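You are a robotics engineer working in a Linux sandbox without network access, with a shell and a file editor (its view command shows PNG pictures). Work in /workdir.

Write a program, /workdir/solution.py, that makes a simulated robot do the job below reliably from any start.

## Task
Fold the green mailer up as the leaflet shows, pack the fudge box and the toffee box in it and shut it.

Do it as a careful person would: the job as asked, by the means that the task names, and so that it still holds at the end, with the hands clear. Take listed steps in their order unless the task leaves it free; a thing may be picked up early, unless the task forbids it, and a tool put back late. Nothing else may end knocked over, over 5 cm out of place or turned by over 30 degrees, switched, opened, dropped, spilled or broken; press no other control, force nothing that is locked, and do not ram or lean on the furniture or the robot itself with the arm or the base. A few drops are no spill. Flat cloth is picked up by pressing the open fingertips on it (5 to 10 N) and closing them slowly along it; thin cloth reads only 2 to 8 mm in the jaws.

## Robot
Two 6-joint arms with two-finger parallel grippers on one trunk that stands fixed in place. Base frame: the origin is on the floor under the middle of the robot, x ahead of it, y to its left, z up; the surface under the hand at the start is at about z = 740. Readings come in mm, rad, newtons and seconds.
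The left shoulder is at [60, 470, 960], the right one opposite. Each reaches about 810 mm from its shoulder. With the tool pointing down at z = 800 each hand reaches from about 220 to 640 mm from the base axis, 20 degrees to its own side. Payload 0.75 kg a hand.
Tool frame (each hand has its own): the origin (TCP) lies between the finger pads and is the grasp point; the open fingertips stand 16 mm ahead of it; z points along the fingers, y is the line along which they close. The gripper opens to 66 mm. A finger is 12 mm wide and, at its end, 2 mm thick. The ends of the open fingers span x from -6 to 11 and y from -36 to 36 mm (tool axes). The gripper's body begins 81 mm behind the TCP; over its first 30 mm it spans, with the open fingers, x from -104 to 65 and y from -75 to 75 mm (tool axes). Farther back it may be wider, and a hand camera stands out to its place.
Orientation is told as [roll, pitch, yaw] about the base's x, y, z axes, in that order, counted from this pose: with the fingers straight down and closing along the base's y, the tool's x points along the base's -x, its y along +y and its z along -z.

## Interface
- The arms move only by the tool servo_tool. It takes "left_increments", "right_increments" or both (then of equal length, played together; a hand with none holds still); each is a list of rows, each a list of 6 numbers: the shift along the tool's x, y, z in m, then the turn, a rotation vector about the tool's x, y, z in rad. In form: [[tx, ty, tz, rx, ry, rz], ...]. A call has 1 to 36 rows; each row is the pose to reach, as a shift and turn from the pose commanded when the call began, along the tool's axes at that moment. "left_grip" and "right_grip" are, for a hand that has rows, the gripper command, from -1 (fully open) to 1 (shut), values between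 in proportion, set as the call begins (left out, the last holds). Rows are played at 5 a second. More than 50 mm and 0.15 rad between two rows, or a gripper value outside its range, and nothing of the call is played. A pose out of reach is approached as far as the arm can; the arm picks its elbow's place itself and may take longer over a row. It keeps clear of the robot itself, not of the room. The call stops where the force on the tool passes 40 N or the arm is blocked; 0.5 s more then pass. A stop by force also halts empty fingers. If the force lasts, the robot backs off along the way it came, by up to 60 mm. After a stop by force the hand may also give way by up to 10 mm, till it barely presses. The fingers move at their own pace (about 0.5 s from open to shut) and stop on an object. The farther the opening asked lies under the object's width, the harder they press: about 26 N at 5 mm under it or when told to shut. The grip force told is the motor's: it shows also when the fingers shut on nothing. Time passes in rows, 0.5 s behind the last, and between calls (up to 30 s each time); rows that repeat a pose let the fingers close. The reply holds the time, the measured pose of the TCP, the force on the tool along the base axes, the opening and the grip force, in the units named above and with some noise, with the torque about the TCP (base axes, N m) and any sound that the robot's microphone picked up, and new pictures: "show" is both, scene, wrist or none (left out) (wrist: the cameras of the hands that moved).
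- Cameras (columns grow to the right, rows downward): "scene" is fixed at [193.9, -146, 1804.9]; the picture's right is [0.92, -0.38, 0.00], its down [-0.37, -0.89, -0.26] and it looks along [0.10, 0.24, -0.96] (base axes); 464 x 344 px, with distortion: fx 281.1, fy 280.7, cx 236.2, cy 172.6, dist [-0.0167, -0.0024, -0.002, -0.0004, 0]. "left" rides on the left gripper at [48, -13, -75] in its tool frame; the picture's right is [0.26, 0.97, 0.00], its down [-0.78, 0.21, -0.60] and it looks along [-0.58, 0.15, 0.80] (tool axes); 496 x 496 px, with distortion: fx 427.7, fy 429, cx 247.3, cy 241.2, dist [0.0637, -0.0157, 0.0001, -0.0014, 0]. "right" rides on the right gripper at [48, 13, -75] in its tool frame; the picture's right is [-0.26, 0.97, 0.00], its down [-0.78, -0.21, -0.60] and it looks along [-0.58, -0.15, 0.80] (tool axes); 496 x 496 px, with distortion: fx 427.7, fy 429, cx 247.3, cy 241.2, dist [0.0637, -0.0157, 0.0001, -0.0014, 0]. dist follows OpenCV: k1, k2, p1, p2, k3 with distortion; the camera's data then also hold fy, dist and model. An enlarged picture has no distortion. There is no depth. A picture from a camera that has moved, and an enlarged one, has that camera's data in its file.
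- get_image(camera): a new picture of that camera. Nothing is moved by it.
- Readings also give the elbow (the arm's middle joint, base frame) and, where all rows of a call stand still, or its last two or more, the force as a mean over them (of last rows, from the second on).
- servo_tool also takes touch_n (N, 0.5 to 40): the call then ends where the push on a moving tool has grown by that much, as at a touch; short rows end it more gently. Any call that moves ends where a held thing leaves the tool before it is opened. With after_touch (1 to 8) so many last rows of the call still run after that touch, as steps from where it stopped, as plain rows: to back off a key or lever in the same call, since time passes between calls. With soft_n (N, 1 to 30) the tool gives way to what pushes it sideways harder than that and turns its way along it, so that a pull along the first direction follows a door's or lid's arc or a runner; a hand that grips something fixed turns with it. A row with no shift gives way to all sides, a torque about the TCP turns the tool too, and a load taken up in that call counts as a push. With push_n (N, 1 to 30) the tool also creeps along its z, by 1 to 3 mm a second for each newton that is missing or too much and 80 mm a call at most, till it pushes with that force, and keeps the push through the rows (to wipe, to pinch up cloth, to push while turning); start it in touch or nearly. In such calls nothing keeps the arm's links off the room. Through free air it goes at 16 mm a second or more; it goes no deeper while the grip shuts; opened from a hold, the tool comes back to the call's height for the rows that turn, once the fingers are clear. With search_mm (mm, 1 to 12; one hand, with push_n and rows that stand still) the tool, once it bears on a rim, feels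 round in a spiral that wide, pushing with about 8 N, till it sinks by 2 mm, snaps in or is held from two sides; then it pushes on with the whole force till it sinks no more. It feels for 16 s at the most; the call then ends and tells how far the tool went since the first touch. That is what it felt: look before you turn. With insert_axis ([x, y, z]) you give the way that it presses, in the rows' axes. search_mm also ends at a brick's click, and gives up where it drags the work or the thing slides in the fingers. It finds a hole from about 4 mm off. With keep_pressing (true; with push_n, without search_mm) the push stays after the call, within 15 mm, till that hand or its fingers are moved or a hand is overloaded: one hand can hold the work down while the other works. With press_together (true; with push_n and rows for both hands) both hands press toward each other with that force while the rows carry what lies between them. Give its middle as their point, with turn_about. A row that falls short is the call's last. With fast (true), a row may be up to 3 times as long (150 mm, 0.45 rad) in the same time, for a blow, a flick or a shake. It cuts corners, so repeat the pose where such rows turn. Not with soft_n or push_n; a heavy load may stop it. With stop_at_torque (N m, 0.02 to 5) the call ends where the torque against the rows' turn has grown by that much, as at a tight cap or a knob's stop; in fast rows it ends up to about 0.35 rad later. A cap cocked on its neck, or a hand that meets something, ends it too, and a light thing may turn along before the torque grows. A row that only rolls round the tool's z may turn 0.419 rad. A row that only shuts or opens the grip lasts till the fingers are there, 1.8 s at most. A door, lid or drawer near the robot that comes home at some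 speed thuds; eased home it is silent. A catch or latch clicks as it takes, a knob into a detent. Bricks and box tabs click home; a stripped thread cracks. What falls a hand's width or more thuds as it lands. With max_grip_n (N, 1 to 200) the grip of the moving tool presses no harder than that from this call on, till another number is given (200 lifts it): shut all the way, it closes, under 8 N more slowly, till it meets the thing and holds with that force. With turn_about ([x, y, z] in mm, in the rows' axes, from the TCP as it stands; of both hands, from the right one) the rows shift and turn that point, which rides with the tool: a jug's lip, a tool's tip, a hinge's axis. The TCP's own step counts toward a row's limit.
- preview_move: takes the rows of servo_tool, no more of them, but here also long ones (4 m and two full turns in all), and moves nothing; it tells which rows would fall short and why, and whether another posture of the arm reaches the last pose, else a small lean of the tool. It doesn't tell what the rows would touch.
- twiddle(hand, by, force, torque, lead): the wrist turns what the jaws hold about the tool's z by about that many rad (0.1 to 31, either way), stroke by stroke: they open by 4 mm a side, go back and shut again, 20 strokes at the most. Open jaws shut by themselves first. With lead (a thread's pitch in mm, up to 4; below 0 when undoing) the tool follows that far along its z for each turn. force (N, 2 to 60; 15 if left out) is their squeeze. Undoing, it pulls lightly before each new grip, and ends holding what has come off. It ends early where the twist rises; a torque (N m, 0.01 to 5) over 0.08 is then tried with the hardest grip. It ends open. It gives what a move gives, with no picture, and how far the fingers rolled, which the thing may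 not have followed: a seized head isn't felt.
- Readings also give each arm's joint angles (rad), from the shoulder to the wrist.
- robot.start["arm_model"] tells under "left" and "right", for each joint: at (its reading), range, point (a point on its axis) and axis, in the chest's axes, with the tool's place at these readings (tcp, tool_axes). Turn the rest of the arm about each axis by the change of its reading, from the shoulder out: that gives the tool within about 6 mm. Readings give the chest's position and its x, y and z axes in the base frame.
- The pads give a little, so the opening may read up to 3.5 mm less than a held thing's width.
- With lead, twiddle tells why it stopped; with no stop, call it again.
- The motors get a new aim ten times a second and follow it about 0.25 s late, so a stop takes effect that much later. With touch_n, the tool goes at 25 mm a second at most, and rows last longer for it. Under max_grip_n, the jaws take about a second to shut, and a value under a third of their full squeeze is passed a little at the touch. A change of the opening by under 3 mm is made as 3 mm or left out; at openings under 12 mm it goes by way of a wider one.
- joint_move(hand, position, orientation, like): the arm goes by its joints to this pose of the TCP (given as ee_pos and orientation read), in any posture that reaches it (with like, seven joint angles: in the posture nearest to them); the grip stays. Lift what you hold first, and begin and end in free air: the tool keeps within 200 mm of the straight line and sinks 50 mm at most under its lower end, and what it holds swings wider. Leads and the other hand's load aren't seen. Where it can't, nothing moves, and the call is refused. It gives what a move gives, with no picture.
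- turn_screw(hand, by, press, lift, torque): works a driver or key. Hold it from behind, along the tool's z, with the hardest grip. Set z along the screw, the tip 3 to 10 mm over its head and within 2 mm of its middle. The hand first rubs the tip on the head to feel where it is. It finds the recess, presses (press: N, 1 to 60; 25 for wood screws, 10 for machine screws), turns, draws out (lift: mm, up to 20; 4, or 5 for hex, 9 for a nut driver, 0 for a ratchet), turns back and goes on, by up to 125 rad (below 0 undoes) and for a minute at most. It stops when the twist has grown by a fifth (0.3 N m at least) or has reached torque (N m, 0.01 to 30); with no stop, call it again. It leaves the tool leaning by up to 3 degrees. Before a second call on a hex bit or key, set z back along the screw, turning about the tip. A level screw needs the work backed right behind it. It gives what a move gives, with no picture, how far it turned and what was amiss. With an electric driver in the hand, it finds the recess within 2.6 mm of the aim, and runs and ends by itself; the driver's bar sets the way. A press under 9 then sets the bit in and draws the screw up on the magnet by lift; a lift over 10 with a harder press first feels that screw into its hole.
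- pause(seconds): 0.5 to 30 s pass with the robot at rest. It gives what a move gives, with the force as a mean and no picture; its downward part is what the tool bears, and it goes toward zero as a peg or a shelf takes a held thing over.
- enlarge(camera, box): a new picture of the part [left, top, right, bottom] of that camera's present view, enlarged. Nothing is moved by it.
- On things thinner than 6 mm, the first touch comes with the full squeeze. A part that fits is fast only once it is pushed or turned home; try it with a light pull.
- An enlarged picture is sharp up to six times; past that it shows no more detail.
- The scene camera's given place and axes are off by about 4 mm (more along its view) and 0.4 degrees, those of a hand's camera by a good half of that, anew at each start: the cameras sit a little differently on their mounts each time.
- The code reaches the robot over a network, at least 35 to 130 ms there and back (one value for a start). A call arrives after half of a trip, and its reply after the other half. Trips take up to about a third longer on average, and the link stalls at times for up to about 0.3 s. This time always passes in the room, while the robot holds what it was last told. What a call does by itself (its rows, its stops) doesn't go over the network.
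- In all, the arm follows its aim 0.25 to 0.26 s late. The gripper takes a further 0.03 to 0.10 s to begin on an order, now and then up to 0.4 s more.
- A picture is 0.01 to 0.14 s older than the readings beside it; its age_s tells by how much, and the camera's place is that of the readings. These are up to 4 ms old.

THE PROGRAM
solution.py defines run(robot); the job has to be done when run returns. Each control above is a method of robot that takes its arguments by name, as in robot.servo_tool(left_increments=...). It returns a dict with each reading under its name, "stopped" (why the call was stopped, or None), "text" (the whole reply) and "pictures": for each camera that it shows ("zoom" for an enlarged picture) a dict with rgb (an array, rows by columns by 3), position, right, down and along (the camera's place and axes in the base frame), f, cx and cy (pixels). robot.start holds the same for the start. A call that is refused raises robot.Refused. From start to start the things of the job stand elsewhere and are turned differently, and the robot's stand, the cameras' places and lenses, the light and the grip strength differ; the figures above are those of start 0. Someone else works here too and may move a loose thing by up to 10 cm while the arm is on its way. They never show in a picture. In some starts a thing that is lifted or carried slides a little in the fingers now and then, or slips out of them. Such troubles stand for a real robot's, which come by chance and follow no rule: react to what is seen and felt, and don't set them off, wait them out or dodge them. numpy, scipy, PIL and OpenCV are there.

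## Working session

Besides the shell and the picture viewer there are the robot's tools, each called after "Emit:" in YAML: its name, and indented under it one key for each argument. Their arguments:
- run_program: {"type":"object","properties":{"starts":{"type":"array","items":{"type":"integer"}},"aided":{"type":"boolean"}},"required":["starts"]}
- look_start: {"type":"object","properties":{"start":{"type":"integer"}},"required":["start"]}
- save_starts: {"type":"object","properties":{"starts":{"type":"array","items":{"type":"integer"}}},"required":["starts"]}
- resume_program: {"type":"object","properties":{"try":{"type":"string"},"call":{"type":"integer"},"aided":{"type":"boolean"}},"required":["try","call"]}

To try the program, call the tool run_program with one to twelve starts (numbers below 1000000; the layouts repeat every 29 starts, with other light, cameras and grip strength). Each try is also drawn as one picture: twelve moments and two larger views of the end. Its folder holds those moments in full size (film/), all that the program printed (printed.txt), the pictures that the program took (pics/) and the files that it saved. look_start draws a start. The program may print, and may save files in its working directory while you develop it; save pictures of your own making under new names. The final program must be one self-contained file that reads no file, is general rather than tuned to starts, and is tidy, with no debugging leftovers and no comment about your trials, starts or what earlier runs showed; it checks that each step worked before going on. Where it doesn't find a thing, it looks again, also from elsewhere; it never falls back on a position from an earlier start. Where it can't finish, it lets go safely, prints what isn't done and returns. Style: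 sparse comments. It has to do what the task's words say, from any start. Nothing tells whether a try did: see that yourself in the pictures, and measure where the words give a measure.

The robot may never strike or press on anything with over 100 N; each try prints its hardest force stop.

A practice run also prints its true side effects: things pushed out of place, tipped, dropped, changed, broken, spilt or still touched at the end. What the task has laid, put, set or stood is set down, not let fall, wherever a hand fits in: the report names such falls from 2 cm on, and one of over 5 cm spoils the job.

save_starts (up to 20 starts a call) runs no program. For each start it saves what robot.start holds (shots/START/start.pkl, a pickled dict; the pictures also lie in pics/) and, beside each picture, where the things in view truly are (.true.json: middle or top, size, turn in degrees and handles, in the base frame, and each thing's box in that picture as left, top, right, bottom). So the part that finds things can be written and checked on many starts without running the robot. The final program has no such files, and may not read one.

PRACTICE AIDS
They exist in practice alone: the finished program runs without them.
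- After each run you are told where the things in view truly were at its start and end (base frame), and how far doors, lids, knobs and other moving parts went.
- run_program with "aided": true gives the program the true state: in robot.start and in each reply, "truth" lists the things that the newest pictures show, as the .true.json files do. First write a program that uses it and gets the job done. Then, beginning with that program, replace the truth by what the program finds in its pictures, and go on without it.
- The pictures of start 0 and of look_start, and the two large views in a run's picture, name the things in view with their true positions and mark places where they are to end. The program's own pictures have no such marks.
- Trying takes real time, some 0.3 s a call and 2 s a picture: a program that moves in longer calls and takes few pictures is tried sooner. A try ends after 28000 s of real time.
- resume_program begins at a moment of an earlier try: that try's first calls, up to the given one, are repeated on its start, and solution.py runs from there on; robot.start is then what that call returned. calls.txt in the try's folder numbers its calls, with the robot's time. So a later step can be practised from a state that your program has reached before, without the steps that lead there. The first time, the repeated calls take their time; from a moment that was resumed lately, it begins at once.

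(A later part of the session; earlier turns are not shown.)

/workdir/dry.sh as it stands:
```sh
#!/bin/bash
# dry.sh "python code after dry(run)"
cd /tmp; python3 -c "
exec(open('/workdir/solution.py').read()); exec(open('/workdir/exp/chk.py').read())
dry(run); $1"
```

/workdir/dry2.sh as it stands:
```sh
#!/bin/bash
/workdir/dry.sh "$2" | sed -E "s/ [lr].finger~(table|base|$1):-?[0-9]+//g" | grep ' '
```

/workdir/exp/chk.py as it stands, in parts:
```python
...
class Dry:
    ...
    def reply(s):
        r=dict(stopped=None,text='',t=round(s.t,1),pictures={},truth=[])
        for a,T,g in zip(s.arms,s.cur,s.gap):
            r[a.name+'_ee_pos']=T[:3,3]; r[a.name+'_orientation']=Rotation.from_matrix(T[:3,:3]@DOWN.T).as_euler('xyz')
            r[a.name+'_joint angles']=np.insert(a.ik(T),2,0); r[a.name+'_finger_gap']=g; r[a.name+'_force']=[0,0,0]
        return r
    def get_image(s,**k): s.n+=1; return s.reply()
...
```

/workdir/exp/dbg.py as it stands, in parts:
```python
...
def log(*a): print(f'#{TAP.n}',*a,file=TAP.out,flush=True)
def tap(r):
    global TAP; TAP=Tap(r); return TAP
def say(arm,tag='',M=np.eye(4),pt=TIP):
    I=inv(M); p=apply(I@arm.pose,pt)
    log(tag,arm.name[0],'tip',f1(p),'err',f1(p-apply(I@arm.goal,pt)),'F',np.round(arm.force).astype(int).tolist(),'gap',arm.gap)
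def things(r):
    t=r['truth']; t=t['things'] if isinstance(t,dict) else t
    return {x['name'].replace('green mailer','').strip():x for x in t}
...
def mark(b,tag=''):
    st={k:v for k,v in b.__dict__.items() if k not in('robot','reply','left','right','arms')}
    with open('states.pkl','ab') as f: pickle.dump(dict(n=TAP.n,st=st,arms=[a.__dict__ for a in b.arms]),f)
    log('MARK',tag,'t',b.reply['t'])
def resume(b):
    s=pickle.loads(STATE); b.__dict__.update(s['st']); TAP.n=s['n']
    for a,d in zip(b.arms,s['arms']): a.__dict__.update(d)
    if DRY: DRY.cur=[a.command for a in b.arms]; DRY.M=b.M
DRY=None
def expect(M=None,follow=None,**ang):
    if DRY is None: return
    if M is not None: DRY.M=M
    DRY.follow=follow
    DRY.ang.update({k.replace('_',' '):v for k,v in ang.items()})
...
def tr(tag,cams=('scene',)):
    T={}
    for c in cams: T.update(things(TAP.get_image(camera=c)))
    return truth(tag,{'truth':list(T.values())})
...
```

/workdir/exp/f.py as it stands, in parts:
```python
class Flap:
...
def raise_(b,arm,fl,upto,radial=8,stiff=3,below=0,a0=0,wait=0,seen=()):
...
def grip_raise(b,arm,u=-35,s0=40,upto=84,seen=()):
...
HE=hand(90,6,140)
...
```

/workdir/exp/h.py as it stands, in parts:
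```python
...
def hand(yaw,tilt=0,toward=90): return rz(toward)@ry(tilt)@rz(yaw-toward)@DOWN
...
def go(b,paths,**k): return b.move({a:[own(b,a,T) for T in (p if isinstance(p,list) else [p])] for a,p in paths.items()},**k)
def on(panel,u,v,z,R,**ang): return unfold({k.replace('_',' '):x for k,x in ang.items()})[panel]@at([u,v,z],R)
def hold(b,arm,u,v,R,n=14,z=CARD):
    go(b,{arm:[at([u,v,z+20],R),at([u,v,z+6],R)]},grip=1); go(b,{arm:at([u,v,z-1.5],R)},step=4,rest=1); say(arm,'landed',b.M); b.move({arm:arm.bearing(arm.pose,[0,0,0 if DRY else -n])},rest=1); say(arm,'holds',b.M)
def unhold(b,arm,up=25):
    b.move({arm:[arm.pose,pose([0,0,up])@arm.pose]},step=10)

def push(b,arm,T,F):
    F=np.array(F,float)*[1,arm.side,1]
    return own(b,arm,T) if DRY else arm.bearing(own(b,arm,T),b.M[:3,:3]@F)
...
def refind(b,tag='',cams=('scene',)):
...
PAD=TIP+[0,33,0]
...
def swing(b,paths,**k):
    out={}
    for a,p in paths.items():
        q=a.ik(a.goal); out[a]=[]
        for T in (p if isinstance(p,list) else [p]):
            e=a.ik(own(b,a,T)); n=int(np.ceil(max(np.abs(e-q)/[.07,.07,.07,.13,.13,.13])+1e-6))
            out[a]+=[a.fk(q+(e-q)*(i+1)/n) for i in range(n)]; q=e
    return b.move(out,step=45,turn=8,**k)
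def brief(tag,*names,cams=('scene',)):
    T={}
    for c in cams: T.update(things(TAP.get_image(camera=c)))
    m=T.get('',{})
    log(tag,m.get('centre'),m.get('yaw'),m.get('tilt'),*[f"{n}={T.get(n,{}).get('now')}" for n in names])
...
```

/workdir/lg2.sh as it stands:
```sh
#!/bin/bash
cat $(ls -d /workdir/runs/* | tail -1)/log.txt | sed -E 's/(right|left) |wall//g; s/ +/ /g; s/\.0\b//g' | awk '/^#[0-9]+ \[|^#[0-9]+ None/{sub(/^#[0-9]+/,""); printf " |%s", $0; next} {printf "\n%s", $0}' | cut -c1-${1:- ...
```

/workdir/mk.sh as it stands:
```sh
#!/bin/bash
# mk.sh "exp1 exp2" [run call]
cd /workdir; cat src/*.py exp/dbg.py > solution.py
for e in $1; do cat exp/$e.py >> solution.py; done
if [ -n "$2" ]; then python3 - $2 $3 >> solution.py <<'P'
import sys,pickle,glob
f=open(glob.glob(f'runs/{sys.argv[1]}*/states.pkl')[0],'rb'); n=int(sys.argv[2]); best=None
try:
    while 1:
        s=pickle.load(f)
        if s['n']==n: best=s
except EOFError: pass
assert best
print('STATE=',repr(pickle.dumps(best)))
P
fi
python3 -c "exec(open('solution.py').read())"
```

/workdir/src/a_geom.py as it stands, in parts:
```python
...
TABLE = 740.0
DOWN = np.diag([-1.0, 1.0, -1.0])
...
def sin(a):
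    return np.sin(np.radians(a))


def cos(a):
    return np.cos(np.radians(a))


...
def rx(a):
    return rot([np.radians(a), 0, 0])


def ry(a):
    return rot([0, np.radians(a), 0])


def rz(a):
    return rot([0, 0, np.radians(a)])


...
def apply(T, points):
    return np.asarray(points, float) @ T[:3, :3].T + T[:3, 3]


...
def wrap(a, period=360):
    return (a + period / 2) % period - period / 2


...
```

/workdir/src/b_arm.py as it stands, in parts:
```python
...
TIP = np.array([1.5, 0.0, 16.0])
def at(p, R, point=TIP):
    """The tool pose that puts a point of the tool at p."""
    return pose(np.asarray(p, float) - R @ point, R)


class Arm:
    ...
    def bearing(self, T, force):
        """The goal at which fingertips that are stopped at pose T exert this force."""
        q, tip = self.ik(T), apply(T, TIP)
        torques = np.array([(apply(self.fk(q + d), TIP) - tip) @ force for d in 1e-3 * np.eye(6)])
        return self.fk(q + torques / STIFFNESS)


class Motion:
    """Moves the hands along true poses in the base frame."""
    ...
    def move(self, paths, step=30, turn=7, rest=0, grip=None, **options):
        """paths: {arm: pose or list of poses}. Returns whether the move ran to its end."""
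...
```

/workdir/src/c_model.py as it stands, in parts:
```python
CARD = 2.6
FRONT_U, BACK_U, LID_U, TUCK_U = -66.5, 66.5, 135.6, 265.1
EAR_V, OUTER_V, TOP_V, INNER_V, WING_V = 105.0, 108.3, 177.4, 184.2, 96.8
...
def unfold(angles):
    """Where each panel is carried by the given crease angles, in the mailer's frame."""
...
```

Emit:
resume_program:
  try: "040_start16"
  call: 213
  aided: true

```text
start 16: the program ran to its end; ended at 419 s after 51 calls; force stops 0; side effects: xmas box is still touched; picture: runs/046_start16/film.png
truly, at the start (base frame, mm): green mailer middle [292.0, -4.0, 741.0], turned -86.0 degrees; fudge box middle [381.0, 320.0, 751.0], turned -11.0 degrees; green mailer inside top [296.0, -3.0, 743.0], turned -86.0 degrees; toffee box middle [325.0, -384.0, 750.0], turned -127.0 degrees; green mailer left outer wall middle [283.0, 139.0, 741.0], turned to 0.0 degrees (shut 90.0, open 0.0); green mailer left back ear middle [383.0, 137.0, 741.0], turned to 0.0 degrees (shut 90.0, open 0.0); green mailer left wall top middle [280.0, 177.0, 741.0], turned to 0.0 degrees (shut 90.0, open 0.0); green mailer left inner wall middle [278.0, 214.0, 741.0], turned to 0.0 degrees (shut 90.0, open 0.0); green mailer left front ear middle [184.0, 125.0, 741.0], turned to -0.0 degrees (shut 90.0, open 0.0); green mailer back wall middle [392.0, 3.0, 741.0], turned to -0.0 degrees (shut 90.0, open 0.0); green mailer left lid wing middle [485.0, 131.0, 741.0], turned to 0.0 degrees (shut 90.0, open 0.0); green mailer right wall top middle [303.0, -184.0, 741.0], turned to 0.0 degrees (shut 90.0, open 0.0); green mailer right outer wall middle [300.0, -146.0, 741.0], turned to 0.0 degrees (shut 90.0, open 0.0); green mailer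 right inner wall middle [305.0, -221.0, 741.0], turned to 0.0 degrees (shut 90.0, open 0.0); green mailer right back ear middle [399.0, -132.0, 741.0], turned to 0.0 degrees (shut 90.0, open 0.0); green mailer right front ear middle [200.0, -145.0, 741.0], turned to -0.0 degrees (shut 90.0, open 0.0)
truly, at the end (base frame, mm): green mailer middle [400.0, 6.0, 741.0], turned -92.0 degrees; fudge box middle [381.0, 320.0, 751.0], turned -11.0 degrees; green mailer inside top [404.0, 6.0, 743.0], turned -92.0 degrees; toffee box middle [325.0, -384.0, 750.0], turned -127.0 degrees; green mailer right front ear middle [357.0, -97.0, 777.0], turned to 89.6 degrees (shut 90.0, open 0.0); green mailer right outer wall middle [396.0, -102.0, 776.0], turned to 89.9 degrees (shut 90.0, open 0.0); green mailer right inner wall middle [396.0, -95.0, 779.0], turned to 109.3 degrees (shut 90.0, open 0.0); green mailer right wall top middle [396.0, -99.0, 812.0], turned to 69.3 degrees (shut 90.0, open 0.0); green mailer left front ear middle [364.0, 113.0, 777.0], turned to 88.1 degrees (shut 90.0, open 0.0); green mailer left back ear middle [444.0, 111.0, 777.0], turned to 86.1 degrees (shut 90.0, open 0.0); green mailer front wall middle [330.0, 9.0, 776.0], turned to 84.6 degrees (shut 90.0, open 0.0); green mailer back wall middle [470.0, 3.0, 776.0], turned to 84.4 degrees (shut 90.0, open 0.0); green mailer left outer wall middle [406.0, 149.0, 742.0], turned to 0.0 degrees (shut 90.0, open 0.0); green mailer lid middle [479.0, 3.0, 875.0], turned to 0.7 degrees (shut 90.0, open 0.0); green mailer right lid wing middle [474.0, -120.0, 876.0], turned to 0.1 degrees (shut 90.0, open 0.0); green mailer left lid wing middle [479.0, 126.0, 876.0], turned to 10.5 degrees (shut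 90.0, open 0.0)
truly, parts that move: green mailer left outer wall turns from 90 (shut) to 0 (open) degrees: 0 at the start, 0 to 0 on the way, 0 at the end; green mailer left back ear turns from 90 (shut) to 0 (open) degrees: 0 at the start, 0 to 86.1 on the way, 86.1 at the end; green mailer left wall top turns from 90 (shut) to 0 (open) degrees: 0 at the start, 0 to 0 on the way, 0 at the end; green mailer left inner wall turns from 90 (shut) to 0 (open) degrees: 0 at the start, 0 to 0 on the way, -0 at the end; green mailer left front ear turns from 90 (shut) to 0 (open) degrees: -0 at the start, -0 to 88.2 on the way, 88.1 at the end; green mailer back wall turns from 90 (shut) to 0 (open) degrees: -0 at the start, -0 to 92 on the way, 84.4 at the end; green mailer left lid wing turns from 90 (shut) to 0 (open) degrees: 0 at the start, 0 to 10.5 on the way, 10.5 at the end; green mailer right wall top turns from 90 (shut) to 0 (open) degrees: 0 at the start, 0 to 89.9 on the way, 69.3 at the end
```

```bash
cd /workdir; ./lg2.sh
```

```text
#215 (150, 98, 50) r tip [-27.9, -149.3, 97.7] err [0.1, 0.8, -0.2] F [-1, -2, -6] gap 65.8 | [400, 6, 741] -92 0 outer =51 top=38.5 inner =6.8 back =81.8 front =83.4 front ear=87.2 back ear=83.8
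#218 (110, 100, 45) r tip [-26.7, -110.3, 99.1] err [1.3, -0.2, -0.9] F [-6, -5, 3] gap 65.8 | [400, 6, 741] -92 0 outer =69.6 top=48.3 inner =8.9 back =81.3 front =83.4 front ear=87.2 back ear=None
#221 (106, 85, 40) r tip [-27, -105.3, 87.2] err [1, 0.7, 2.2] F [-5, -4, 4] gap 66 | [400, 6, 741] -92 0 outer =64.7 top=69.8 inner =13.5 back =81.3 front =83.4 front ear=87.2 back ear=None
#224 (104, 73, 35) r tip [-26.8, -102.1, 75.5] err [1.2, 1.9, 2.5] F [-5, -6, 6] gap 66 | [400, 6, 741] -92 0 outer =62.7 top=87.4 inner =15.9 back =81.3 front =83.4 front ear=87.2 back ear=None
#228 (80, 74, 28) r tip [-26.5, -80, 73.4] err [1.5, 0.1, -0.6] F [-4, -6, 3] gap 65.8 | [400, 6, 741] -92 0 outer =79.3 top=85.2 inner =14 back =82.3 front =83.4 front ear=87.7 back ear=None
#231 (60, 73, 20) r tip [-27.2, -60.9, 72.8] err [0.8, -0.8, -0.2] F [-5, -6, 3] gap 65.8 | [400, 6, 741] -92 0 outer =85.9 top=82 inner =12.9 back =82.8 front =83.4 front ear=88.9 back ear=None
#234 (47, 70, 13) r tip [-26.2, -47.4, 69.9] err [1.8, -0.3, -0.1] F [-5, -8, 2] gap 65.8 | [400, 6, 741] -92 0 outer =87.3 top=82.2 inner =13.9 back =82.8 front =83.4 front ear=89.1 back ear=None
#237 t0 r tip [-25.8, -45, 57] err [2.2, 0.9, 2] F [-5, -8, 4] gap 65.8 | [400, 6, 741] -92 0 outer =90.2 top=79.3 inner =27.4 back =83.3 front =83.4 front ear=93.6 back ear=None
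#240 g66 r tip [-25.9, -48, 48.4] err [2.1, 0.4, 2.4] F [2, 2, 5] gap 65.8 | [400, 6, 741] -92 0 outer =90.2 top=79.2 inner =37 back =83.6 front =83.4 front ear=93.2 back ear=None
#243 g57 r tip [-25.7, -57.1, 36.9] err [2.3, 0.8, 1.9] F [1, 3, 5] gap 56.9 | [400, 6, 741] -92 0 outer =88.1 top=86.2 inner =45.2 back =83.9 front =83.9 front ear=89.3 back ear=None
#246 g47 r tip [-26.5, -66.1, 27.8] err [1.5, 1.7, 0.8] F [0, 3, 5] gap 47.1 | [400, 6, 741] -92 0 outer =88.4 top=87.6 inner =56.2 back =84.2 front =84.2 front ear=89.4 back ear=None
#249 g37 r tip [-26.4, -75.1, 23.4] err [1.6, 2.5, 2.4] F [6, 9, -3] gap 37.4 | [400, 6, 741] -92 0 outer =88.8 top=89 inner =65.1 back =84.4 front =84.4 front ear=89.6 back ear=None
#252 g27 r tip [-26.2, -84.8, 21.8] err [1.8, 4, 4.8] F [5, 10, -2] gap 25.1 | [400, 6, 741] -92 0 outer =89.2 top=89.9 inner =74.7 back =84.5 front =84.5 front ear=89.8 back ear=None
#255 g17 r tip [-26, -88, 21.9] err [2, 7.2, 6.9] F [0, 6, 16] gap 20.2 | [400, 6, 741] -92 0 outer =89.1 top=84.5 inner =82.5 back =84.6 front =84.6 front ear=89.5 back ear=None
#258 pinch r tip [-25.9, -99, 20.6] err [2.1, 2.1, 5.6] F [-1, 0, 14] gap 8.4 | [400, 6, 741] -92 0 outer =89.9 top=71.2 inner =108.9 back =84.4 front =84.6 front ear=89.6 back ear=None
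#260 MARK t 412.5
#264 open ([400, 6, 741], -2, 0) F 85 B 84 lid 1 tk - |L fe 88 be 86 w 0,-,- wg 10 |R fe 90 be - w 90,69,109 wg 0
```

```bash
cd /workdir; cat > exp/x18.py <<'E'
def run(robot):
    b=Motion(tap(robot)); L,R=b.arms; resume(b); expect(back=84,front=84,left_back_ear=86,left_front_ear=87,right_back_ear=89,right_front_ear=89,right_top=70,right_inner=110,right_outer=90)
    n='right'; seen=[f'{n} outer wall',f'{n} wall top',f'{n} inner wall']
    def see(tag): say(R,tag,b.M); brief('',*seen,'back wall','front wall',cams=(n,))
    H=hand(0,0,90)@ry(-12)
    go(b,{R:[at([-28,103,20],H),at([-28,103,90],H)]},grip=0); see('out')
    H=hand(0,10,90)@ry(-12)
    go(b,{R:at([-5,102.5,80],H)},grip=1,rest=2); go(b,{R:at([-5,102.5,72],H)},step=3); see('touch'); mark(b)
    T=R.pose
    for f in (5,10,15,20,25,30):
        b.move({R:R.bearing(T,[0,0,-f])},rest=2); see(f'f{f}')
        if b.reply['stopped']: break
    go(b,{R:at([-5,102.5,90],H)}); see('off'); mark(b)
E
./mk.sh "h f x18" 046 260; ./dry2.sh 'R(outer|inner|top|front ear|back ear)'
```

```text
3 r.big~lid:11 r.big~tuck:5
4 r.big~lid:3 r.big~tuck:5 r.big~Rwing:10
6 r.big~lid:2 r.big~tuck:8 r.big~Rwing:3
8 r.big~lid:3 r.big~tuck:10 r.big~Rwing:0
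10 r.big~lid:5 r.big~Rwing:0
12 r.big~lid:6 r.big~Rwing:0
14 r.big~lid:8 r.big~Rwing:0
16 r.big~lid:10 r.big~Rwing:0
18 r.big~lid:5 r.big~tuck:5 r.big~Rwing:1
time 11.2 calls 19
```

Emit:
resume_program:
  try: "046_start16"
  call: 260
  aided: true

```text
start 16: the program ran to its end; ended at 425 s after 19 calls; force stops 0; side effects: xmas box is still touched; picture: runs/047_start16/film.png
truly, at the start (base frame, mm): green mailer middle [292.0, -4.0, 741.0], turned -86.0 degrees; fudge box middle [381.0, 320.0, 751.0], turned -11.0 degrees; green mailer inside top [296.0, -3.0, 743.0], turned -86.0 degrees; toffee box middle [325.0, -384.0, 750.0], turned -127.0 degrees; green mailer left outer wall middle [283.0, 139.0, 741.0], turned to 0.0 degrees (shut 90.0, open 0.0); green mailer left back ear middle [383.0, 137.0, 741.0], turned to 0.0 degrees (shut 90.0, open 0.0); green mailer left wall top middle [280.0, 177.0, 741.0], turned to 0.0 degrees (shut 90.0, open 0.0); green mailer left inner wall middle [278.0, 214.0, 741.0], turned to 0.0 degrees (shut 90.0, open 0.0); green mailer left front ear middle [184.0, 125.0, 741.0], turned to -0.0 degrees (shut 90.0, open 0.0); green mailer back wall middle [392.0, 3.0, 741.0], turned to -0.0 degrees (shut 90.0, open 0.0); green mailer left lid wing middle [485.0, 131.0, 741.0], turned to 0.0 degrees (shut 90.0, open 0.0); green mailer right wall top middle [303.0, -184.0, 741.0], turned to 0.0 degrees (shut 90.0, open 0.0); green mailer right outer wall middle [300.0, -146.0, 741.0], turned to 0.0 degrees (shut 90.0, open 0.0); green mailer right inner wall middle [305.0, -221.0, 741.0], turned to 0.0 degrees (shut 90.0, open 0.0); green mailer right back ear middle [399.0, -132.0, 741.0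], turned to 0.0 degrees (shut 90.0, open 0.0); green mailer right front ear middle [200.0, -145.0, 741.0], turned to -0.0 degrees (shut 90.0, open 0.0)
truly, at the end (base frame, mm): green mailer middle [400.0, 6.0, 741.0], turned -92.0 degrees; fudge box middle [381.0, 320.0, 751.0], turned -11.0 degrees; toffee box middle [325.0, -384.0, 750.0], turned -127.0 degrees; green mailer right wall top middle [396.0, -99.0, 811.0], turned to 81.2 degrees (shut 90.0, open 0.0); green mailer left front ear middle [366.0, 113.0, 776.0], turned to 88.1 degrees (shut 90.0, open 0.0); green mailer right inner wall middle [396.0, -95.0, 778.0], turned to 98.1 degrees (shut 90.0, open 0.0); green mailer right outer wall middle [396.0, -102.0, 776.0], turned to 89.6 degrees (shut 90.0, open 0.0); green mailer left back ear middle [442.0, 111.0, 776.0], turned to 86.1 degrees (shut 90.0, open 0.0); green mailer front wall middle [332.0, 9.0, 776.0], turned to 87.3 degrees (shut 90.0, open 0.0); green mailer right lid wing middle [468.0, -120.0, 876.0], turned to 0.1 degrees (shut 90.0, open 0.0); green mailer back wall middle [468.0, 3.0, 776.0], turned to 87.2 degrees (shut 90.0, open 0.0); green mailer left outer wall middle [406.0, 149.0, 742.0], turned to 0.0 degrees (shut 90.0, open 0.0); green mailer lid middle [472.0, 3.0, 875.0], turned to 0.7 degrees (shut 90.0, open 0.0); green mailer left lid wing middle [472.0, 126.0, 877.0], turned to 10.5 degrees (shut 90.0, open 0.0); green mailer left inner wall middle [408.0, 224.0, 742.0], turned to -0.0 degrees (shut 90.0, open 0.0); green mailer tuck flap middle [476.0, 3.0, 971.0], turned to 0.0 degrees (shut 90.0, open 0.0)
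truly, parts that move: green mailer left outer wall turns from 90 (shut) to 0 (open) degrees: 0 at the start, 0 to 0 on the way, 0 at the end; green mailer left back ear turns from 90 (shut) to 0 (open) degrees: 0 at the start, 0 to 86.1 on the way, 86.1 at the end; green mailer left wall top turns from 90 (shut) to 0 (open) degrees: 0 at the start, 0 to 0 on the way, 0 at the end; green mailer left inner wall turns from 90 (shut) to 0 (open) degrees: 0 at the start, 0 to 0 on the way, -0 at the end; green mailer left front ear turns from 90 (shut) to 0 (open) degrees: -0 at the start, -0 to 88.2 on the way, 88.1 at the end; green mailer back wall turns from 90 (shut) to 0 (open) degrees: -0 at the start, -0 to 87.2 on the way, 87.2 at the end; green mailer left lid wing turns from 90 (shut) to 0 (open) degrees: 0 at the start, 0 to 10.5 on the way, 10.5 at the end; green mailer right wall top turns from 90 (shut) to 0 (open) degrees: 0 at the start, 0 to 89.9 on the way, 81.2 at the end
```

```bash
cd /workdir; ./lg2.sh
```

```text
#261 out r tip [-29.9, -104.8, 88.4] err [-1.9, -1.8, -1.6] F [-1, 0, -5] gap 33.4 | [400, 6, 741] -92 0 outer =89.7 top=75.1 inner =104.1 back =84.4 front =84.6
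#264 touch r tip [-5.5, -103.7, 73] err [-0.5, -1.2, 1] F [-1, -1, 6] gap 0 | [400, 6, 741] -92 0 outer =89.8 top=79.7 inner =99.6 back =84.4 front =84.6
#265 MARK t 416.6
#266 >> heard: click, click
#266 f5 r tip [-5.3, -104, 72.8] err [2.6, 2.8, 6.2] F [8, 8, 12] gap 0 | [400, 6, 741] -92 0 outer =89.6 top=80.1 inner =99.2 back =86.7 front =86.8
#268 f10 r tip [-5.3, -104, 72.8] err [5.1, 5.9, 12.5] F [6, 5, 16] gap 0 | [400, 6, 741] -92 0 outer =89.6 top=80.1 inner =99.2 back =86.8 front =86.9
#270 f15 r tip [-5.3, -104.1, 72.8] err [7.8, 9.1, 18.7] F [6, 7, 20] gap 0 | [400, 6, 741] -92 0 outer =89.6 top=80.1 inner =99.2 back =86.9 front =87
#272 f20 r tip [-5.3, -104.1, 72.8] err [10.4, 12.4, 24.8] F [7, 7, 23] gap 0 | [400, 6, 741] -92 0 outer =89.6 top=80.1 inner =99.2 back =87 front =87.1
#274 f25 r tip [-4.7, -104.2, 73] err [13.7, 15.7, 31] F [8, 9, 27] gap 0 | [400, 6, 741] -92 0 outer =89.6 top=80.1 inner =99.2 back =87 front =87.2
#276 f30 r tip [-4.6, -104.3, 72.9] err [16.6, 19, 36.9] F [12, 12, 31] gap 0 | [400, 6, 741] -92 0 outer =89.6 top=80.9 inner =98.5 back =87.1 front =87.2
#278 off r tip [-4.4, -100.9, 89.6] err [0.6, 1.6, -0.4] F [0, 0, -4] gap 0 | [400, 6, 741] -92 0 outer =89.6 top=81.2 inner =98.1 back =87.2 front =87.3
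#279 MARK t 425.3
```

```bash
cd /workdir
cat >> exp/f.py <<'E'
def side(b,arm,holder,u=-28,lean=12):
    n=arm.name; seen=[f'{n} outer wall',f'{n} wall top',f'{n} inner wall']; cams=('scene',n)
    def see(tag): say(arm,tag,b.M); brief('',*seen,'back wall','front wall',cams=(n,))
    fl=Flap(['left top','left inner'],(-35,253.3),(0,1),0)
    swing(b,{arm:at([-35,230,70],hand(0,8,90))},grip=-1)
    raise_(b,arm,fl,38,8,3); refind(b,'P1',cams)
    raise_(b,arm,fl,110,4,3,below=8); refind(b,'P2',cams); mark(b)
    expect(**{f'{n} top':36,f'{n} inner':7})
    grip_raise(b,arm,seen=seen); refind(b,'free',cams); mark(b)
    def H(t): return hand(0,t,90)@ry(-lean)
    def S(z,g,out=0): return at([u,109.8+out,z],H(0),TIP+[0,g/2,0])
    def I(v,z,t): return at([u,v,z],H(t),TIP-[0,33,0])
    expect(**{f'{n} outer':60,f'{n} top':90,f'{n} inner':0})
    swing(b,{arm:[I(215,150,45),I(205,86,52)]},grip=-1)
    go(b,{arm:[I(150,98,50),I(115,100,45),I(108,85,40),I(104,70,35)]},step=10,turn=4); see('over'); TAP.pause(seconds=10)
    expect(**{f'{n} outer':90})
    go(b,{arm:[I(80,73,28),I(60,72,20),I(47,69,13),S(55,66,2)]},step=10,turn=4); see('t0')
    expect(**{f'{n} inner':90})
    G=[66,57,47,37,27,17,9]; Z=[55,46,35,27,22,20,20]
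    for k in range(6):
        go(b,{arm:S(Z[k+1],G[k+1])},grip=1-G[k]/33,step=5)
        if b.reply['stopped']: break
    see('closed'); go(b,{arm:S(20,9)},grip=1,rest=3); see('pinch')
    go(b,{arm:[at([u,105,20],H(0)),at([u,105,85],H(0))]},grip=.1); see('out')
    go(b,{arm:at([u,102.5,80],H(0))},grip=1,rest=1); T=at([u,102.5,72],H(0)); go(b,{arm:T},step=4); b.move({arm:push(b,arm,T,[0,0,-12])},step=5,rest=2); see('pressed')
    go(b,{arm:[T,at([u,110,100],H(0))]}); refind(b,'done',cams); mark(b)
E
cat > exp/x18.py <<'E'
def run(robot):
    b=Motion(tap(robot)); L,R=b.arms; resume(b); expect(back=87,front=87,left_back_ear=86,left_front_ear=87,right_back_ear=89,right_front_ear=89,right_top=80,right_inner=100,right_outer=90)
    go(b,{R:at([-30,200,140],hand(0,10,90))})
    unhold(b,L,130); swing(b,{L:[at([-30,200,140],hand(90,6,140)),at([-35,240,110],hand(0,8,90))]})
    swing(b,{R:[at([-30,200,140],HE),at([-10,50,110],HE)]},grip=1)
    hold(b,R,-5,46,HE,16); refind(b)
    side(b,L,R)
E
./mk.sh "h f x18" 047 279; ./dry2.sh 'L(outer|inner|top|front ear|back ear)'
```

```text
2 l.rail~front:0
5 r.rail~lid:4
6 r.rail~lid:4
7 r.rail~lid:4
21 l.big~Lwing:9
35 l.big~tuck:0
38 l.big~tuck:0
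47 l.big~lid:10 l.big~Lwing:10
49 l.big~lid:10 l.big~Lwing:10
50 l.big~lid:9 l.big~Lwing:9
51 l.big~lid:9 l.big~Lwing:9
52 l.big~lid:8 l.big~Lwing:8
53 l.big~lid:8 l.big~Lwing:8
54 l.big~lid:8 l.big~Lwing:8
56 l.big~lid:8 l.big~Lwing:8
58 l.big~lid:8 l.big~tuck:12 l.big~Lwing:8
60 l.big~tuck:12
61 l.big~lid:11 l.big~tuck:11
62 l.big~lid:11 l.big~tuck:11
64 l.big~lid:11 l.big~tuck:11
time 74.20000000000002 calls 66
```

```bash
cd /workdir; cat > exp/x18.py <<'E'
def run(robot):
    b=Motion(tap(robot)); L,R=b.arms; resume(b); expect(back=87,front=87,left_back_ear=86,left_front_ear=87,right_back_ear=89,right_front_ear=89,right_top=80,right_inner=100,right_outer=90)
    def P(l,n=0): return on('lid',LID_U+95,70,CARD+n,np.eye(3),back=87,lid=l)[:3,3]+TIP*0
    def T(l,n=0): return at(apply(unfold({'back':87,'lid':l})['lid'],[LID_U+95,75,CARD+n]),hand(0,45,150))
    go(b,{R:[at([-10,120,150],hand(0,20,150)),T(0,20)]},grip=1)
    for l in (-15,-35,-55):
        expect(lid=l); go(b,{R:[T(l+10),T(l)]},step=12); say(R,'',b.M); tr(f'l{l}',('scene','right'))
    expect(lid=-25); go(b,{R:[T(-30),T(0),at([-10,120,150],hand(0,20,150))]}); refind(b,'free',('scene','right')); mark(b)
    go(b,{R:at([-30,200,140],hand(0,10,90))})
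    unhold(b,L,130); swing(b,{L:[at([-30,200,160],hand(90,6,140)),at([-35,240,130],hand(0,8,90))]})
    swing(b,{R:[at([-30,200,140],HE),at([-10,50,110],HE)]},grip=1)
    hold(b,R,-5,46,HE,16); refind(b); mark(b)
    side(b,L,R)
E
./mk.sh "h f x18" 047 279; ./dry2.sh 'L(outer|inner|top|front ear|back ear)'
```

```text
1 r.big~tuck:11
2 r.finger~lid:0
5 r.finger~lid:0
8 r.finger~lid:0
11 r.finger~lid:0 r.finger~Rwing:0
15 l.rail~front:0
time 81.90000000000003 calls 79
```

Emit:
resume_program:
  try: "047_start16"
  call: 279
  aided: true

```text
start 16: the program ran to its end; ended at 524 s after 79 calls; force stops 0; side effects: xmas box is still touched; picture: runs/048_start16/film.png
truly, at the start (base frame, mm): green mailer middle [292.0, -4.0, 741.0], turned -86.0 degrees; fudge box middle [381.0, 320.0, 751.0], turned -11.0 degrees; green mailer inside top [296.0, -3.0, 743.0], turned -86.0 degrees; toffee box middle [325.0, -384.0, 750.0], turned -127.0 degrees; green mailer left outer wall middle [283.0, 139.0, 741.0], turned to 0.0 degrees (shut 90.0, open 0.0); green mailer left back ear middle [383.0, 137.0, 741.0], turned to 0.0 degrees (shut 90.0, open 0.0); green mailer left wall top middle [280.0, 177.0, 741.0], turned to 0.0 degrees (shut 90.0, open 0.0); green mailer left inner wall middle [278.0, 214.0, 741.0], turned to 0.0 degrees (shut 90.0, open 0.0); green mailer left front ear middle [184.0, 125.0, 741.0], turned to -0.0 degrees (shut 90.0, open 0.0); green mailer back wall middle [392.0, 3.0, 741.0], turned to -0.0 degrees (shut 90.0, open 0.0); green mailer left lid wing middle [485.0, 131.0, 741.0], turned to 0.0 degrees (shut 90.0, open 0.0); green mailer right wall top middle [303.0, -184.0, 741.0], turned to 0.0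 degrees (shut 90.0, open 0.0); green mailer right outer wall middle [300.0, -146.0, 741.0], turned to 0.0 degrees (shut 90.0, open 0.0); green mailer right inner wall middle [305.0, -221.0, 741.0], turned to 0.0 degrees (shut 90.0, open 0.0); green mailer right back ear middle [399.0, -132.0, 741.0], turned to 0.0 degrees (shut 90.0, open 0.0); green mailer right front ear middle [200.0, -145.0, 741.0], turned to -0.0 degrees (shut 90.0, open 0.0)
truly, at the end (base frame, mm): green mailer middle [400.0, 3.0, 741.0], turned -93.0 degrees; fudge box middle [381.0, 320.0, 751.0], turned -11.0 degrees; toffee box middle [325.0, -384.0, 750.0], turned -127.0 degrees; green mailer right inner wall middle [396.0, -98.0, 778.0], turned to 98.1 degrees (shut 90.0, open 0.0); green mailer left inner wall middle [407.0, 131.0, 816.0], turned to 76.7 degrees (shut 90.0, open 0.0); green mailer right outer wall middle [395.0, -105.0, 776.0], turned to 89.6 degrees (shut 90.0, open 0.0); green mailer right wall top middle [395.0, -102.0, 811.0], turned to 81.2 degrees (shut 90.0, open 0.0); green mailer left front ear middle [368.0, 111.0, 776.0], turned to 88.3 degrees (shut 90.0, open 0.0); green mailer left wall top middle [408.0, 160.0, 795.0], turned to 26.0 degrees (shut 90.0, open 0.0); green mailer front wall middle [333.0, 7.0, 776.0], turned to 88.0 degrees (shut 90.0, open 0.0); green mailer back wall middle [468.0, 0.0, 776.0], turned to 87.9 degrees (shut 90.0, open 0.0); green mailer left outer wall middle [407.0, 135.0, 767.0], turned to 46.8 degrees (shut 90.0, open 0.0); green mailer left back ear middle [443.0, 109.0, 776.0], turned to 84.9 degrees (shut 90.0, open 0.0); green mailer left lid wing middle [498.0, 121.0, 873.0], turned to 10.5 degrees (shut 90.0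, open 0.0); green mailer lid middle [496.0, -1.0, 870.0], turned to -22.3 degrees (shut 90.0, open 0.0); green mailer right lid wing middle [491.0, -124.0, 871.0], turned to 0.1 degrees (shut 90.0, open 0.0)
truly, parts that move: green mailer left outer wall turns from 90 (shut) to 0 (open) degrees: 0 at the start, 0 to 90.4 on the way, 46.8 at the end; green mailer left back ear turns from 90 (shut) to 0 (open) degrees: 0 at the start, 0 to 90.1 on the way, 84.9 at the end; green mailer left wall top turns from 90 (shut) to 0 (open) degrees: 0 at the start, -2.1 to 57 on the way, 26 at the end; green mailer left inner wall turns from 90 (shut) to 0 (open) degrees: 0 at the start, 0 to 141 on the way, 76.7 at the end; green mailer left front ear turns from 90 (shut) to 0 (open) degrees: -0 at the start, -0 to 90.1 on the way, 88.3 at the end; green mailer back wall turns from 90 (shut) to 0 (open) degrees: -0 at the start, -0 to 87.9 on the way, 87.9 at the end; green mailer left lid wing turns from 90 (shut) to 0 (open) degrees: 0 at the start, 0 to 10.5 on the way, 10.5 at the end; green mailer right wall top turns from 90 (shut) to 0 (open) degrees: 0 at the start, 0 to 81.2 on the way, 81.2 at the end
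```

```bash
cd /workdir; ./lg2.sh
```

```text
#281 r tip [96.2, -74.4, 159.3] err [-2, 0.6, -1.8] F [-9, -6, 2] gap 0
#283 l-15 ([400, 6, 741], -2, 0) F 88 B 84 lid -11 tk 0 |L fe 88 be 86 w 0,-,0 wg 10 |R fe - be - w 90,81,98 wg 0
#284 r tip [125.8, -71.8, 144.5] err [-1.7, 3.2, -1.5] F [-10, -6, 2] gap 0
#286 l-35 ([400, 6, 741], -2, 0) F 88 B 84 lid -31 tk 0 |L fe 88 be 86 w 0,-,0 wg 10 |R fe - be - w 90,81,- wg 0
#287 r tip [147, -71.7, 123.8] err [-3, 3.3, 2.1] F [-8, -4, 5] gap 0
#289 l-55 ([400, 6, 741], -2, 0) F 88 B 84 lid -49 tk 0 |L fe 88 be 86 w 0,-,0 wg 10 |R fe - be - w 90,81,- wg 0
#292 free ([400, 6, 741], -2, 0) F 88 B 87 lid -23 tk 0 |L fe 88 be 86 w 0,-,0 wg 10 |R fe - be - w 90,81,98 wg 0
#292 M [400.2, 6.2] -2.1
#292 MARK t 434.1
#298 landed r tip [-4.8, -47.7, 1.7] err [0.2, -1.7, 0.6] F [-5, -6, 11] gap 0
#299 holds r tip [-4.5, -47.8, 1.7] err [8.5, 11.5, 21.7] F [5, 7, 18] gap 0
#300 ([401, 7, 741], -2, 0) F 88 B 87 lid -22 tk - |L fe 88 be 86 w 0,0,0 wg 10 |R fe - be - w 90,81,98 wg 0
#300 M [400.5, 6.5] -2.3
#300 MARK t 453
#305 arc38 l tip [-33.6, 237.1, 46.6] err [3.1, 6.2, 0.6] F [-1, 9, -2] gap 66 | [400, 4, 741] -93 0
#310 P1 ([400, 4, 741], -3, 0) F 88 B 88 lid -22 tk - |L fe 88 be 86 w 0,-1,7 wg 10 |R fe - be - w 90,81,98 wg 0
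#310 M [400.5, 4] -2.4
#313 arc110 l tip [-37.1, 162.7, 61.6] err [1.9, 2.1, 1] F [-3, 5, 3] gap 66 | [400, 4, 741] -93 0
#318 P2 ([400, 4, 741], -3, 0) F 88 B 88 lid -22 tk - |L fe 88 be 86 w 1,1,44 wg 10 |R fe - be - w 90,81,98 wg 0
#318 M [400.2, 4] -2.6
#318 MARK t 473.6
#321 gripped l tip [-35.8, 219.1, 33.5] err [-0.8, 0.7, -0.9] F [-6, 5, 3] gap 1.9 | [400, 4, 741] -93 0 outer =0.9 top=1 inner =39.9
#324 a42 l tip [-35.7, 178.2, 96.2] err [-0.7, 2.2, -1.5] F [-6, 6, -2] gap 1.9 | [400, 4, 741] -93 0 outer =42.4 top=0.5 inner =30.7
#327 a84 l tip [-35.5, 102.1, 120.6] err [-0.5, 0.1, -0.5] F [-9, 12, 1] gap 1.9 | [400, 4, 741] -93 0 outer =85.6 top=-1.3 inner =22.3
#334 free ([400, 4, 741], -3, 0) F 88 B 88 lid -22 tk - |L fe 88 be 86 w 39,-2,33 wg 10 |R fe - be - w 90,81,98 wg 0
#334 M [400.5, 4] -2.8
#334 MARK t 489.4
#336 over l tip [-26.7, 129.2, 54.1] err [1.3, -1.8, 3.1] F [-6, 5, 6] gap 66 | [400, 4, 741] -93 0 outer =69.9 top=10.6 inner =103 back =87.6 front =87.9
#339 t0 l tip [-26.3, 78.1, 56.1] err [1.7, -0.7, 1.1] F [-4, 9, 2] gap 65.8 | [400, 4, 741] -93 0 outer =90.1 top=7.8 inner =102.4 back =87.6 front =87.9
#346 closed l tip [-26.1, 101.7, 23.1] err [1.9, -3.6, 3.1] F [7, -12, -5] gap 17.2 | [400, 3, 741] -93 0 outer =90.4 top=38.4 inner =130 back =87.7 front =87.9
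#348 pinch l tip [-25.8, 106.2, 22.3] err [2.2, 0.9, 2.3] F [-2, 1, 6] gap 8.1 | [400, 3, 741] -93 0 outer =90.4 top=57 inner =122.4 back =87.8 front =88
#350 out l tip [-28.8, 102.2, 85.8] err [-0.8, -2.8, 0.8] F [0, 1, -4] gap 30.1 | [400, 3, 741] -93 0 outer =59.7 top=26.4 inner =79.3 back =87.8 front =88
#354 pressed l tip [-27.5, 103.4, 73] err [6.3, -5.4, 14.7] F [5, -6, 16] gap 0 | [400, 3, 741] -93 0 outer =46.9 top=28.6 inner =91.9 back =87.8 front =88
#358 done ([400, 3, 741], -3, 0) F 88 B 88 lid -22 tk - |L fe 88 be 85 w 47,26,77 wg 10 |R fe - be - w 90,81,98 wg 0
#358 M [400.5, 3.5] -2.9
#358 MARK t 523.5
```

```bash
cd /workdir
cat > exp/g.py <<'E'
def side(b,arm,holder,u=-28,lean=12,stage=0):
    n=arm.name; seen=[f'{n} outer wall',f'{n} wall top',f'{n} inner wall']; cams=('scene',n)
    def see(tag): say(arm,tag,b.M); brief('',*seen,'back wall','front wall',cams=(n,))
    def ex(o,t,i): expect(**{f'{n} outer':o,f'{n} top':t,f'{n} inner':i})
    if stage<1:
        fl=Flap(['left top','left inner'],(-10,250.5),(0,1),0)
        swing(b,{arm:at([-10,230,70],hand(0,8,90))},grip=-1)
        raise_(b,arm,fl,42,8,3); refind(b,'P1',cams); mark(b)
    if stage<2:
        def Z(v,z): return at([-12,v,z],hand(0,50,90)@ry(-5),PAD)
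        def Q(a,r): return Z(TOP_V+r*cos(a)+1.3*sin(a),1.3+r*sin(a)-1.3*cos(a))
        go(b,{arm:[Z(275,30),Z(262,12)]}); go(b,{arm:[Z(256,3.5),Z(241,3.5)]},step=4); see('under')
        ex(0,45,10); go(b,{arm:[Q(a,np.interp(a,[5,55],[64,68])) for a in (8,15,25,35,45,55)]},step=7); see('s55')
        ex(0,20,5); go(b,{arm:[Q(35,68),Q(14,64),Q(14,45)]},step=10); see('in')
        for aa in ((25,40,55),(70,85,100),(115,130)):
            ex(0,aa[-1],0); go(b,{arm:[Q(a,np.interp(a,[14,130],[45,66])) for a in aa]},step=7); see(f's{aa[-1]}')
        TAP.pause(seconds=10)
        ex(0,70,5); go(b,{arm:[Q(100,62),Q(70,60),Z(240,75),Z(245,130)]},step=20); refind(b,'scooped',cams); mark(b)
    if stage<3:
        def G(a,s,r=48): return on('left inner',-25,INNER_V+r,1.3,rx(-90)@DOWN@ry(-8),left_outer=a,left_top=s-8,left_inner=8)
        swing(b,{arm:G(3,76,105)},grip=-.6); go(b,{arm:G(3,76)},step=15); go(b,{arm:G(3,76)},grip=1,rest=3); see('gripped')
        ex(60,52,8); go(b,{arm:[G(a,76-a/4) for a in np.linspace(3,62,8)[1:]]},step=12); see('raised')
        ex(28,60,8); go(b,{arm:[G(a,66) for a in (45,30)]},step=15); go(b,{arm:G(30,66)},grip=0,rest=2); go(b,{arm:G(30,66,110)}); refind(b,'free',cams); mark(b)
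    def H(t): return hand(0,t,90)@ry(-lean)
    def S(z,g,out=0): return at([u,109.8+out,z],H(0),TIP+[0,g/2,0])
    def I(v,z,t): return at([u,v,z],H(t),TIP-[0,33,0])
    swing(b,{arm:[I(215,130,45),I(205,76,52)]},grip=-1)
    ex(45,90,0)
    for k in ((150,80,52),(115,78,48),(100,78,38)): go(b,{arm:I(*k)},step=10,turn=4); see(str(k))
    ex(90,90,0)
    go(b,{arm:[I(80,76,28),I(60,73,20),I(47,69,13),S(55,66,2)]},step=10,turn=4); see('t0')
    ex(90,90,90)
    G=[66,57,47,37,27,17,9]; Z=[55,46,35,27,22,20,20]
    for k in range(6):
        go(b,{arm:S(Z[k+1],G[k+1])},grip=1-G[k]/33,step=5)
        if b.reply['stopped']: break
    see('closed'); go(b,{arm:S(20,9)},grip=1,rest=3); see('pinch')
    go(b,{arm:[at([u,105,20],H(0)),at([u,105,85],H(0))]},grip=.1); see('out')
    go(b,{arm:at([u,102.5,80],H(0))},grip=1,rest=1); T=at([u,102.5,72],H(0)); go(b,{arm:T},step=4); b.move({arm:push(b,arm,T,[0,0,-12])},step=5,rest=2); see('pressed')
    go(b,{arm:[T,at([u,110,100],H(0))]}); refind(b,'done',cams); mark(b)
E
cat > exp/x18.py <<'E'
def run(robot):
    b=Motion(tap(robot)); L,R=b.arms; resume(b); expect(back=87,front=87,lid=-22,left_back_ear=86,left_front_ear=87,right_back_ear=89,right_front_ear=89,right_top=80,right_inner=100,right_outer=90)
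    side(b,L,R)
E
./mk.sh "h f g x18" 048 300; ./dry2.sh 'L(outer|inner|top)'
```

```text
11 l.finger~box0:0
12 l.rail~box0:8 l.finger~box0:0
14 l.finger~box0:2
46 l.finger~Lfront ear:3
49 l.finger~Lfront ear:3
55 l.finger~Lfront ear:0
time 61.4 calls 65
```

```bash
cd /workdir; cat >> exp/g.py <<'E'
def carry(b,arm,name,to):
    if DRY: c,y=([381,320],-11) if name[0]=='f' else ([325,-384],-127)
    else: x=things(TAP.get_image(camera='scene'))[name]; c,y=x['centre'],x['yaw']; log(x)
    y=wrap(y+90*arm.side*.5,180)-90*arm.side*.5
    def P(c,y,z): return at([c[0],c[1],TABLE+z],rz(y)@DOWN)
    b.move({arm:[P(c,y,110),P(c,y,35)]},grip=-1); b.move({arm:P(c,y,5)},step=10); b.move({arm:P(c,y,5)},grip=1,rest=5,max_grip_n=12); say(arm,'grip')
    b.move({arm:[P(c,y,40),P(to,to[2],40)]}); b.move({arm:P(to,to[2],4)},step=8); b.move({arm:P(to,to[2],4)},grip=-1,rest=2,max_grip_n=200); b.move({arm:P(to,to[2],90)})
E
cat > exp/x18.py <<'E'
def run(robot):
    b=Motion(tap(robot)); L,R=b.arms; resume(b); expect(back=87,front=87,lid=-22,left_back_ear=86,left_front_ear=87,right_back_ear=89,right_front_ear=89,right_top=80,right_inner=100,right_outer=90)
    carry(b,L,'fudge box',(380,480,0)); mark(b)
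    side(b,L,R)
E
./mk.sh "h f g x18" 048 300; ./dry2.sh 'L(outer|inner|top)'
```

```text
3 l.finger~box0:0
4 l.finger~box0:1
18 l.finger~box0:0
19 l.rail~box0:8 l.finger~box0:0
21 l.finger~box0:2
53 l.finger~Lfront ear:3
56 l.finger~Lfront ear:3
62 l.finger~Lfront ear:0
time 72.9 calls 72
```

Emit:
resume_program:
  try: "048_start16"
  call: 300
  aided: true

```text
start 16: the program ran to its end; ended at 541 s after 70 calls; force stops 2, the hardest at 52 N; side effects: xmas box is still touched; xmas box left inner is still touched; picture: runs/049_start16/film.png
truly, at the start (base frame, mm): green mailer middle [292.0, -4.0, 741.0], turned -86.0 degrees; fudge box middle [381.0, 320.0, 751.0], turned -11.0 degrees; green mailer inside top [296.0, -3.0, 743.0], turned -86.0 degrees; toffee box middle [325.0, -384.0, 750.0], turned -127.0 degrees; green mailer left outer wall middle [283.0, 139.0, 741.0], turned to 0.0 degrees (shut 90.0, open 0.0); green mailer left back ear middle [383.0, 137.0, 741.0], turned to 0.0 degrees (shut 90.0, open 0.0); green mailer left wall top middle [280.0, 177.0, 741.0], turned to 0.0 degrees (shut 90.0, open 0.0); green mailer left inner wall middle [278.0, 214.0, 741.0], turned to 0.0 degrees (shut 90.0, open 0.0); green mailer left front ear middle [184.0, 125.0, 741.0], turned to -0.0 degrees (shut 90.0, open 0.0); green mailer back wall middle [392.0, 3.0, 741.0], turned to -0.0 degrees (shut 90.0, open 0.0); green mailer left lid wing middle [485.0, 131.0, 741.0], turned to 0.0 degrees (shut 90.0, open 0.0); green mailer right wall top middle [303.0, -184.0, 741.0], turned to 0.0 degrees (shut 90.0, open 0.0); green mailer right outer wall middle [300.0, -146.0, 741.0], turned to 0.0 degrees (shut 90.0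, open 0.0); green mailer right inner wall middle [305.0, -221.0, 741.0], turned to 0.0 degrees (shut 90.0, open 0.0); green mailer right back ear middle [399.0, -132.0, 741.0], turned to 0.0 degrees (shut 90.0, open 0.0); green mailer right front ear middle [200.0, -145.0, 741.0], turned to -0.0 degrees (shut 90.0, open 0.0)
truly, at the end (base frame, mm): green mailer middle [388.0, -33.0, 748.0], turned -93.0 degrees; fudge box middle [378.0, 475.0, 751.0], turned 0.0 degrees; green mailer inside top [392.0, -33.0, 749.0], turned -93.0 degrees; toffee box middle [325.0, -384.0, 750.0], turned -127.0 degrees; green mailer left inner wall middle [396.0, 114.0, 854.0], turned to 25.0 degrees (shut 90.0, open 0.0); green mailer left wall top middle [396.0, 112.0, 817.0], turned to 5.4 degrees (shut 90.0, open 0.0); green mailer back wall middle [455.0, -39.0, 783.0], turned to 87.9 degrees (shut 90.0, open 0.0); green mailer front wall middle [320.0, -31.0, 782.0], turned to 87.6 degrees (shut 90.0, open 0.0); green mailer left outer wall middle [395.0, 93.0, 784.0], turned to 55.5 degrees (shut 90.0, open 0.0); green mailer left front ear middle [356.0, 73.0, 789.0], turned to 87.4 degrees (shut 90.0, open 0.0); green mailer right inner wall middle [382.0, -136.0, 778.0], turned to 98.1 degrees (shut 90.0, open 0.0); green mailer left back ear middle [431.0, 69.0, 789.0], turned to 86.3 degrees (shut 90.0, open 0.0); green mailer right outer wall middle [382.0, -143.0, 776.0], turned to 89.6 degrees (shut 90.0, open 0.0); green mailer right front ear middle [344.0, -138.0, 776.0], turned to 89.6 degrees (shut 90.0, open 0.0); green mailer right wall top middle [382.0, -142.0, 811.0], turned to 81.2 degrees (shut 90.0, open 0.0); green mailer left lid wing middle [485.0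, 76.0, 887.0], turned to 10.6 degrees (shut 90.0, open 0.0)
truly, parts that move: green mailer left outer wall turns from 90 (shut) to 0 (open) degrees: 0 at the start, 0 to 90.4 on the way, 55.5 at the end; green mailer left back ear turns from 90 (shut) to 0 (open) degrees: 0 at the start, 0 to 90.3 on the way, 86.3 at the end; green mailer left wall top turns from 90 (shut) to 0 (open) degrees: 0 at the start, -9.2 to 17.4 on the way, 5.4 at the end; green mailer left inner wall turns from 90 (shut) to 0 (open) degrees: 0 at the start, -0.1 to 39.7 on the way, 25 at the end; green mailer left front ear turns from 90 (shut) to 0 (open) degrees: -0 at the start, -0 to 90.4 on the way, 87.4 at the end; green mailer back wall turns from 90 (shut) to 0 (open) degrees: -0 at the start, -0 to 87.9 on the way, 87.9 at the end; green mailer left lid wing turns from 90 (shut) to 0 (open) degrees: 0 at the start, 0 to 10.6 on the way, 10.6 at the end; green mailer right wall top turns from 90 (shut) to 0 (open) degrees: 0 at the start, 0 to 81.2 on the way, 81.2 at the end
```

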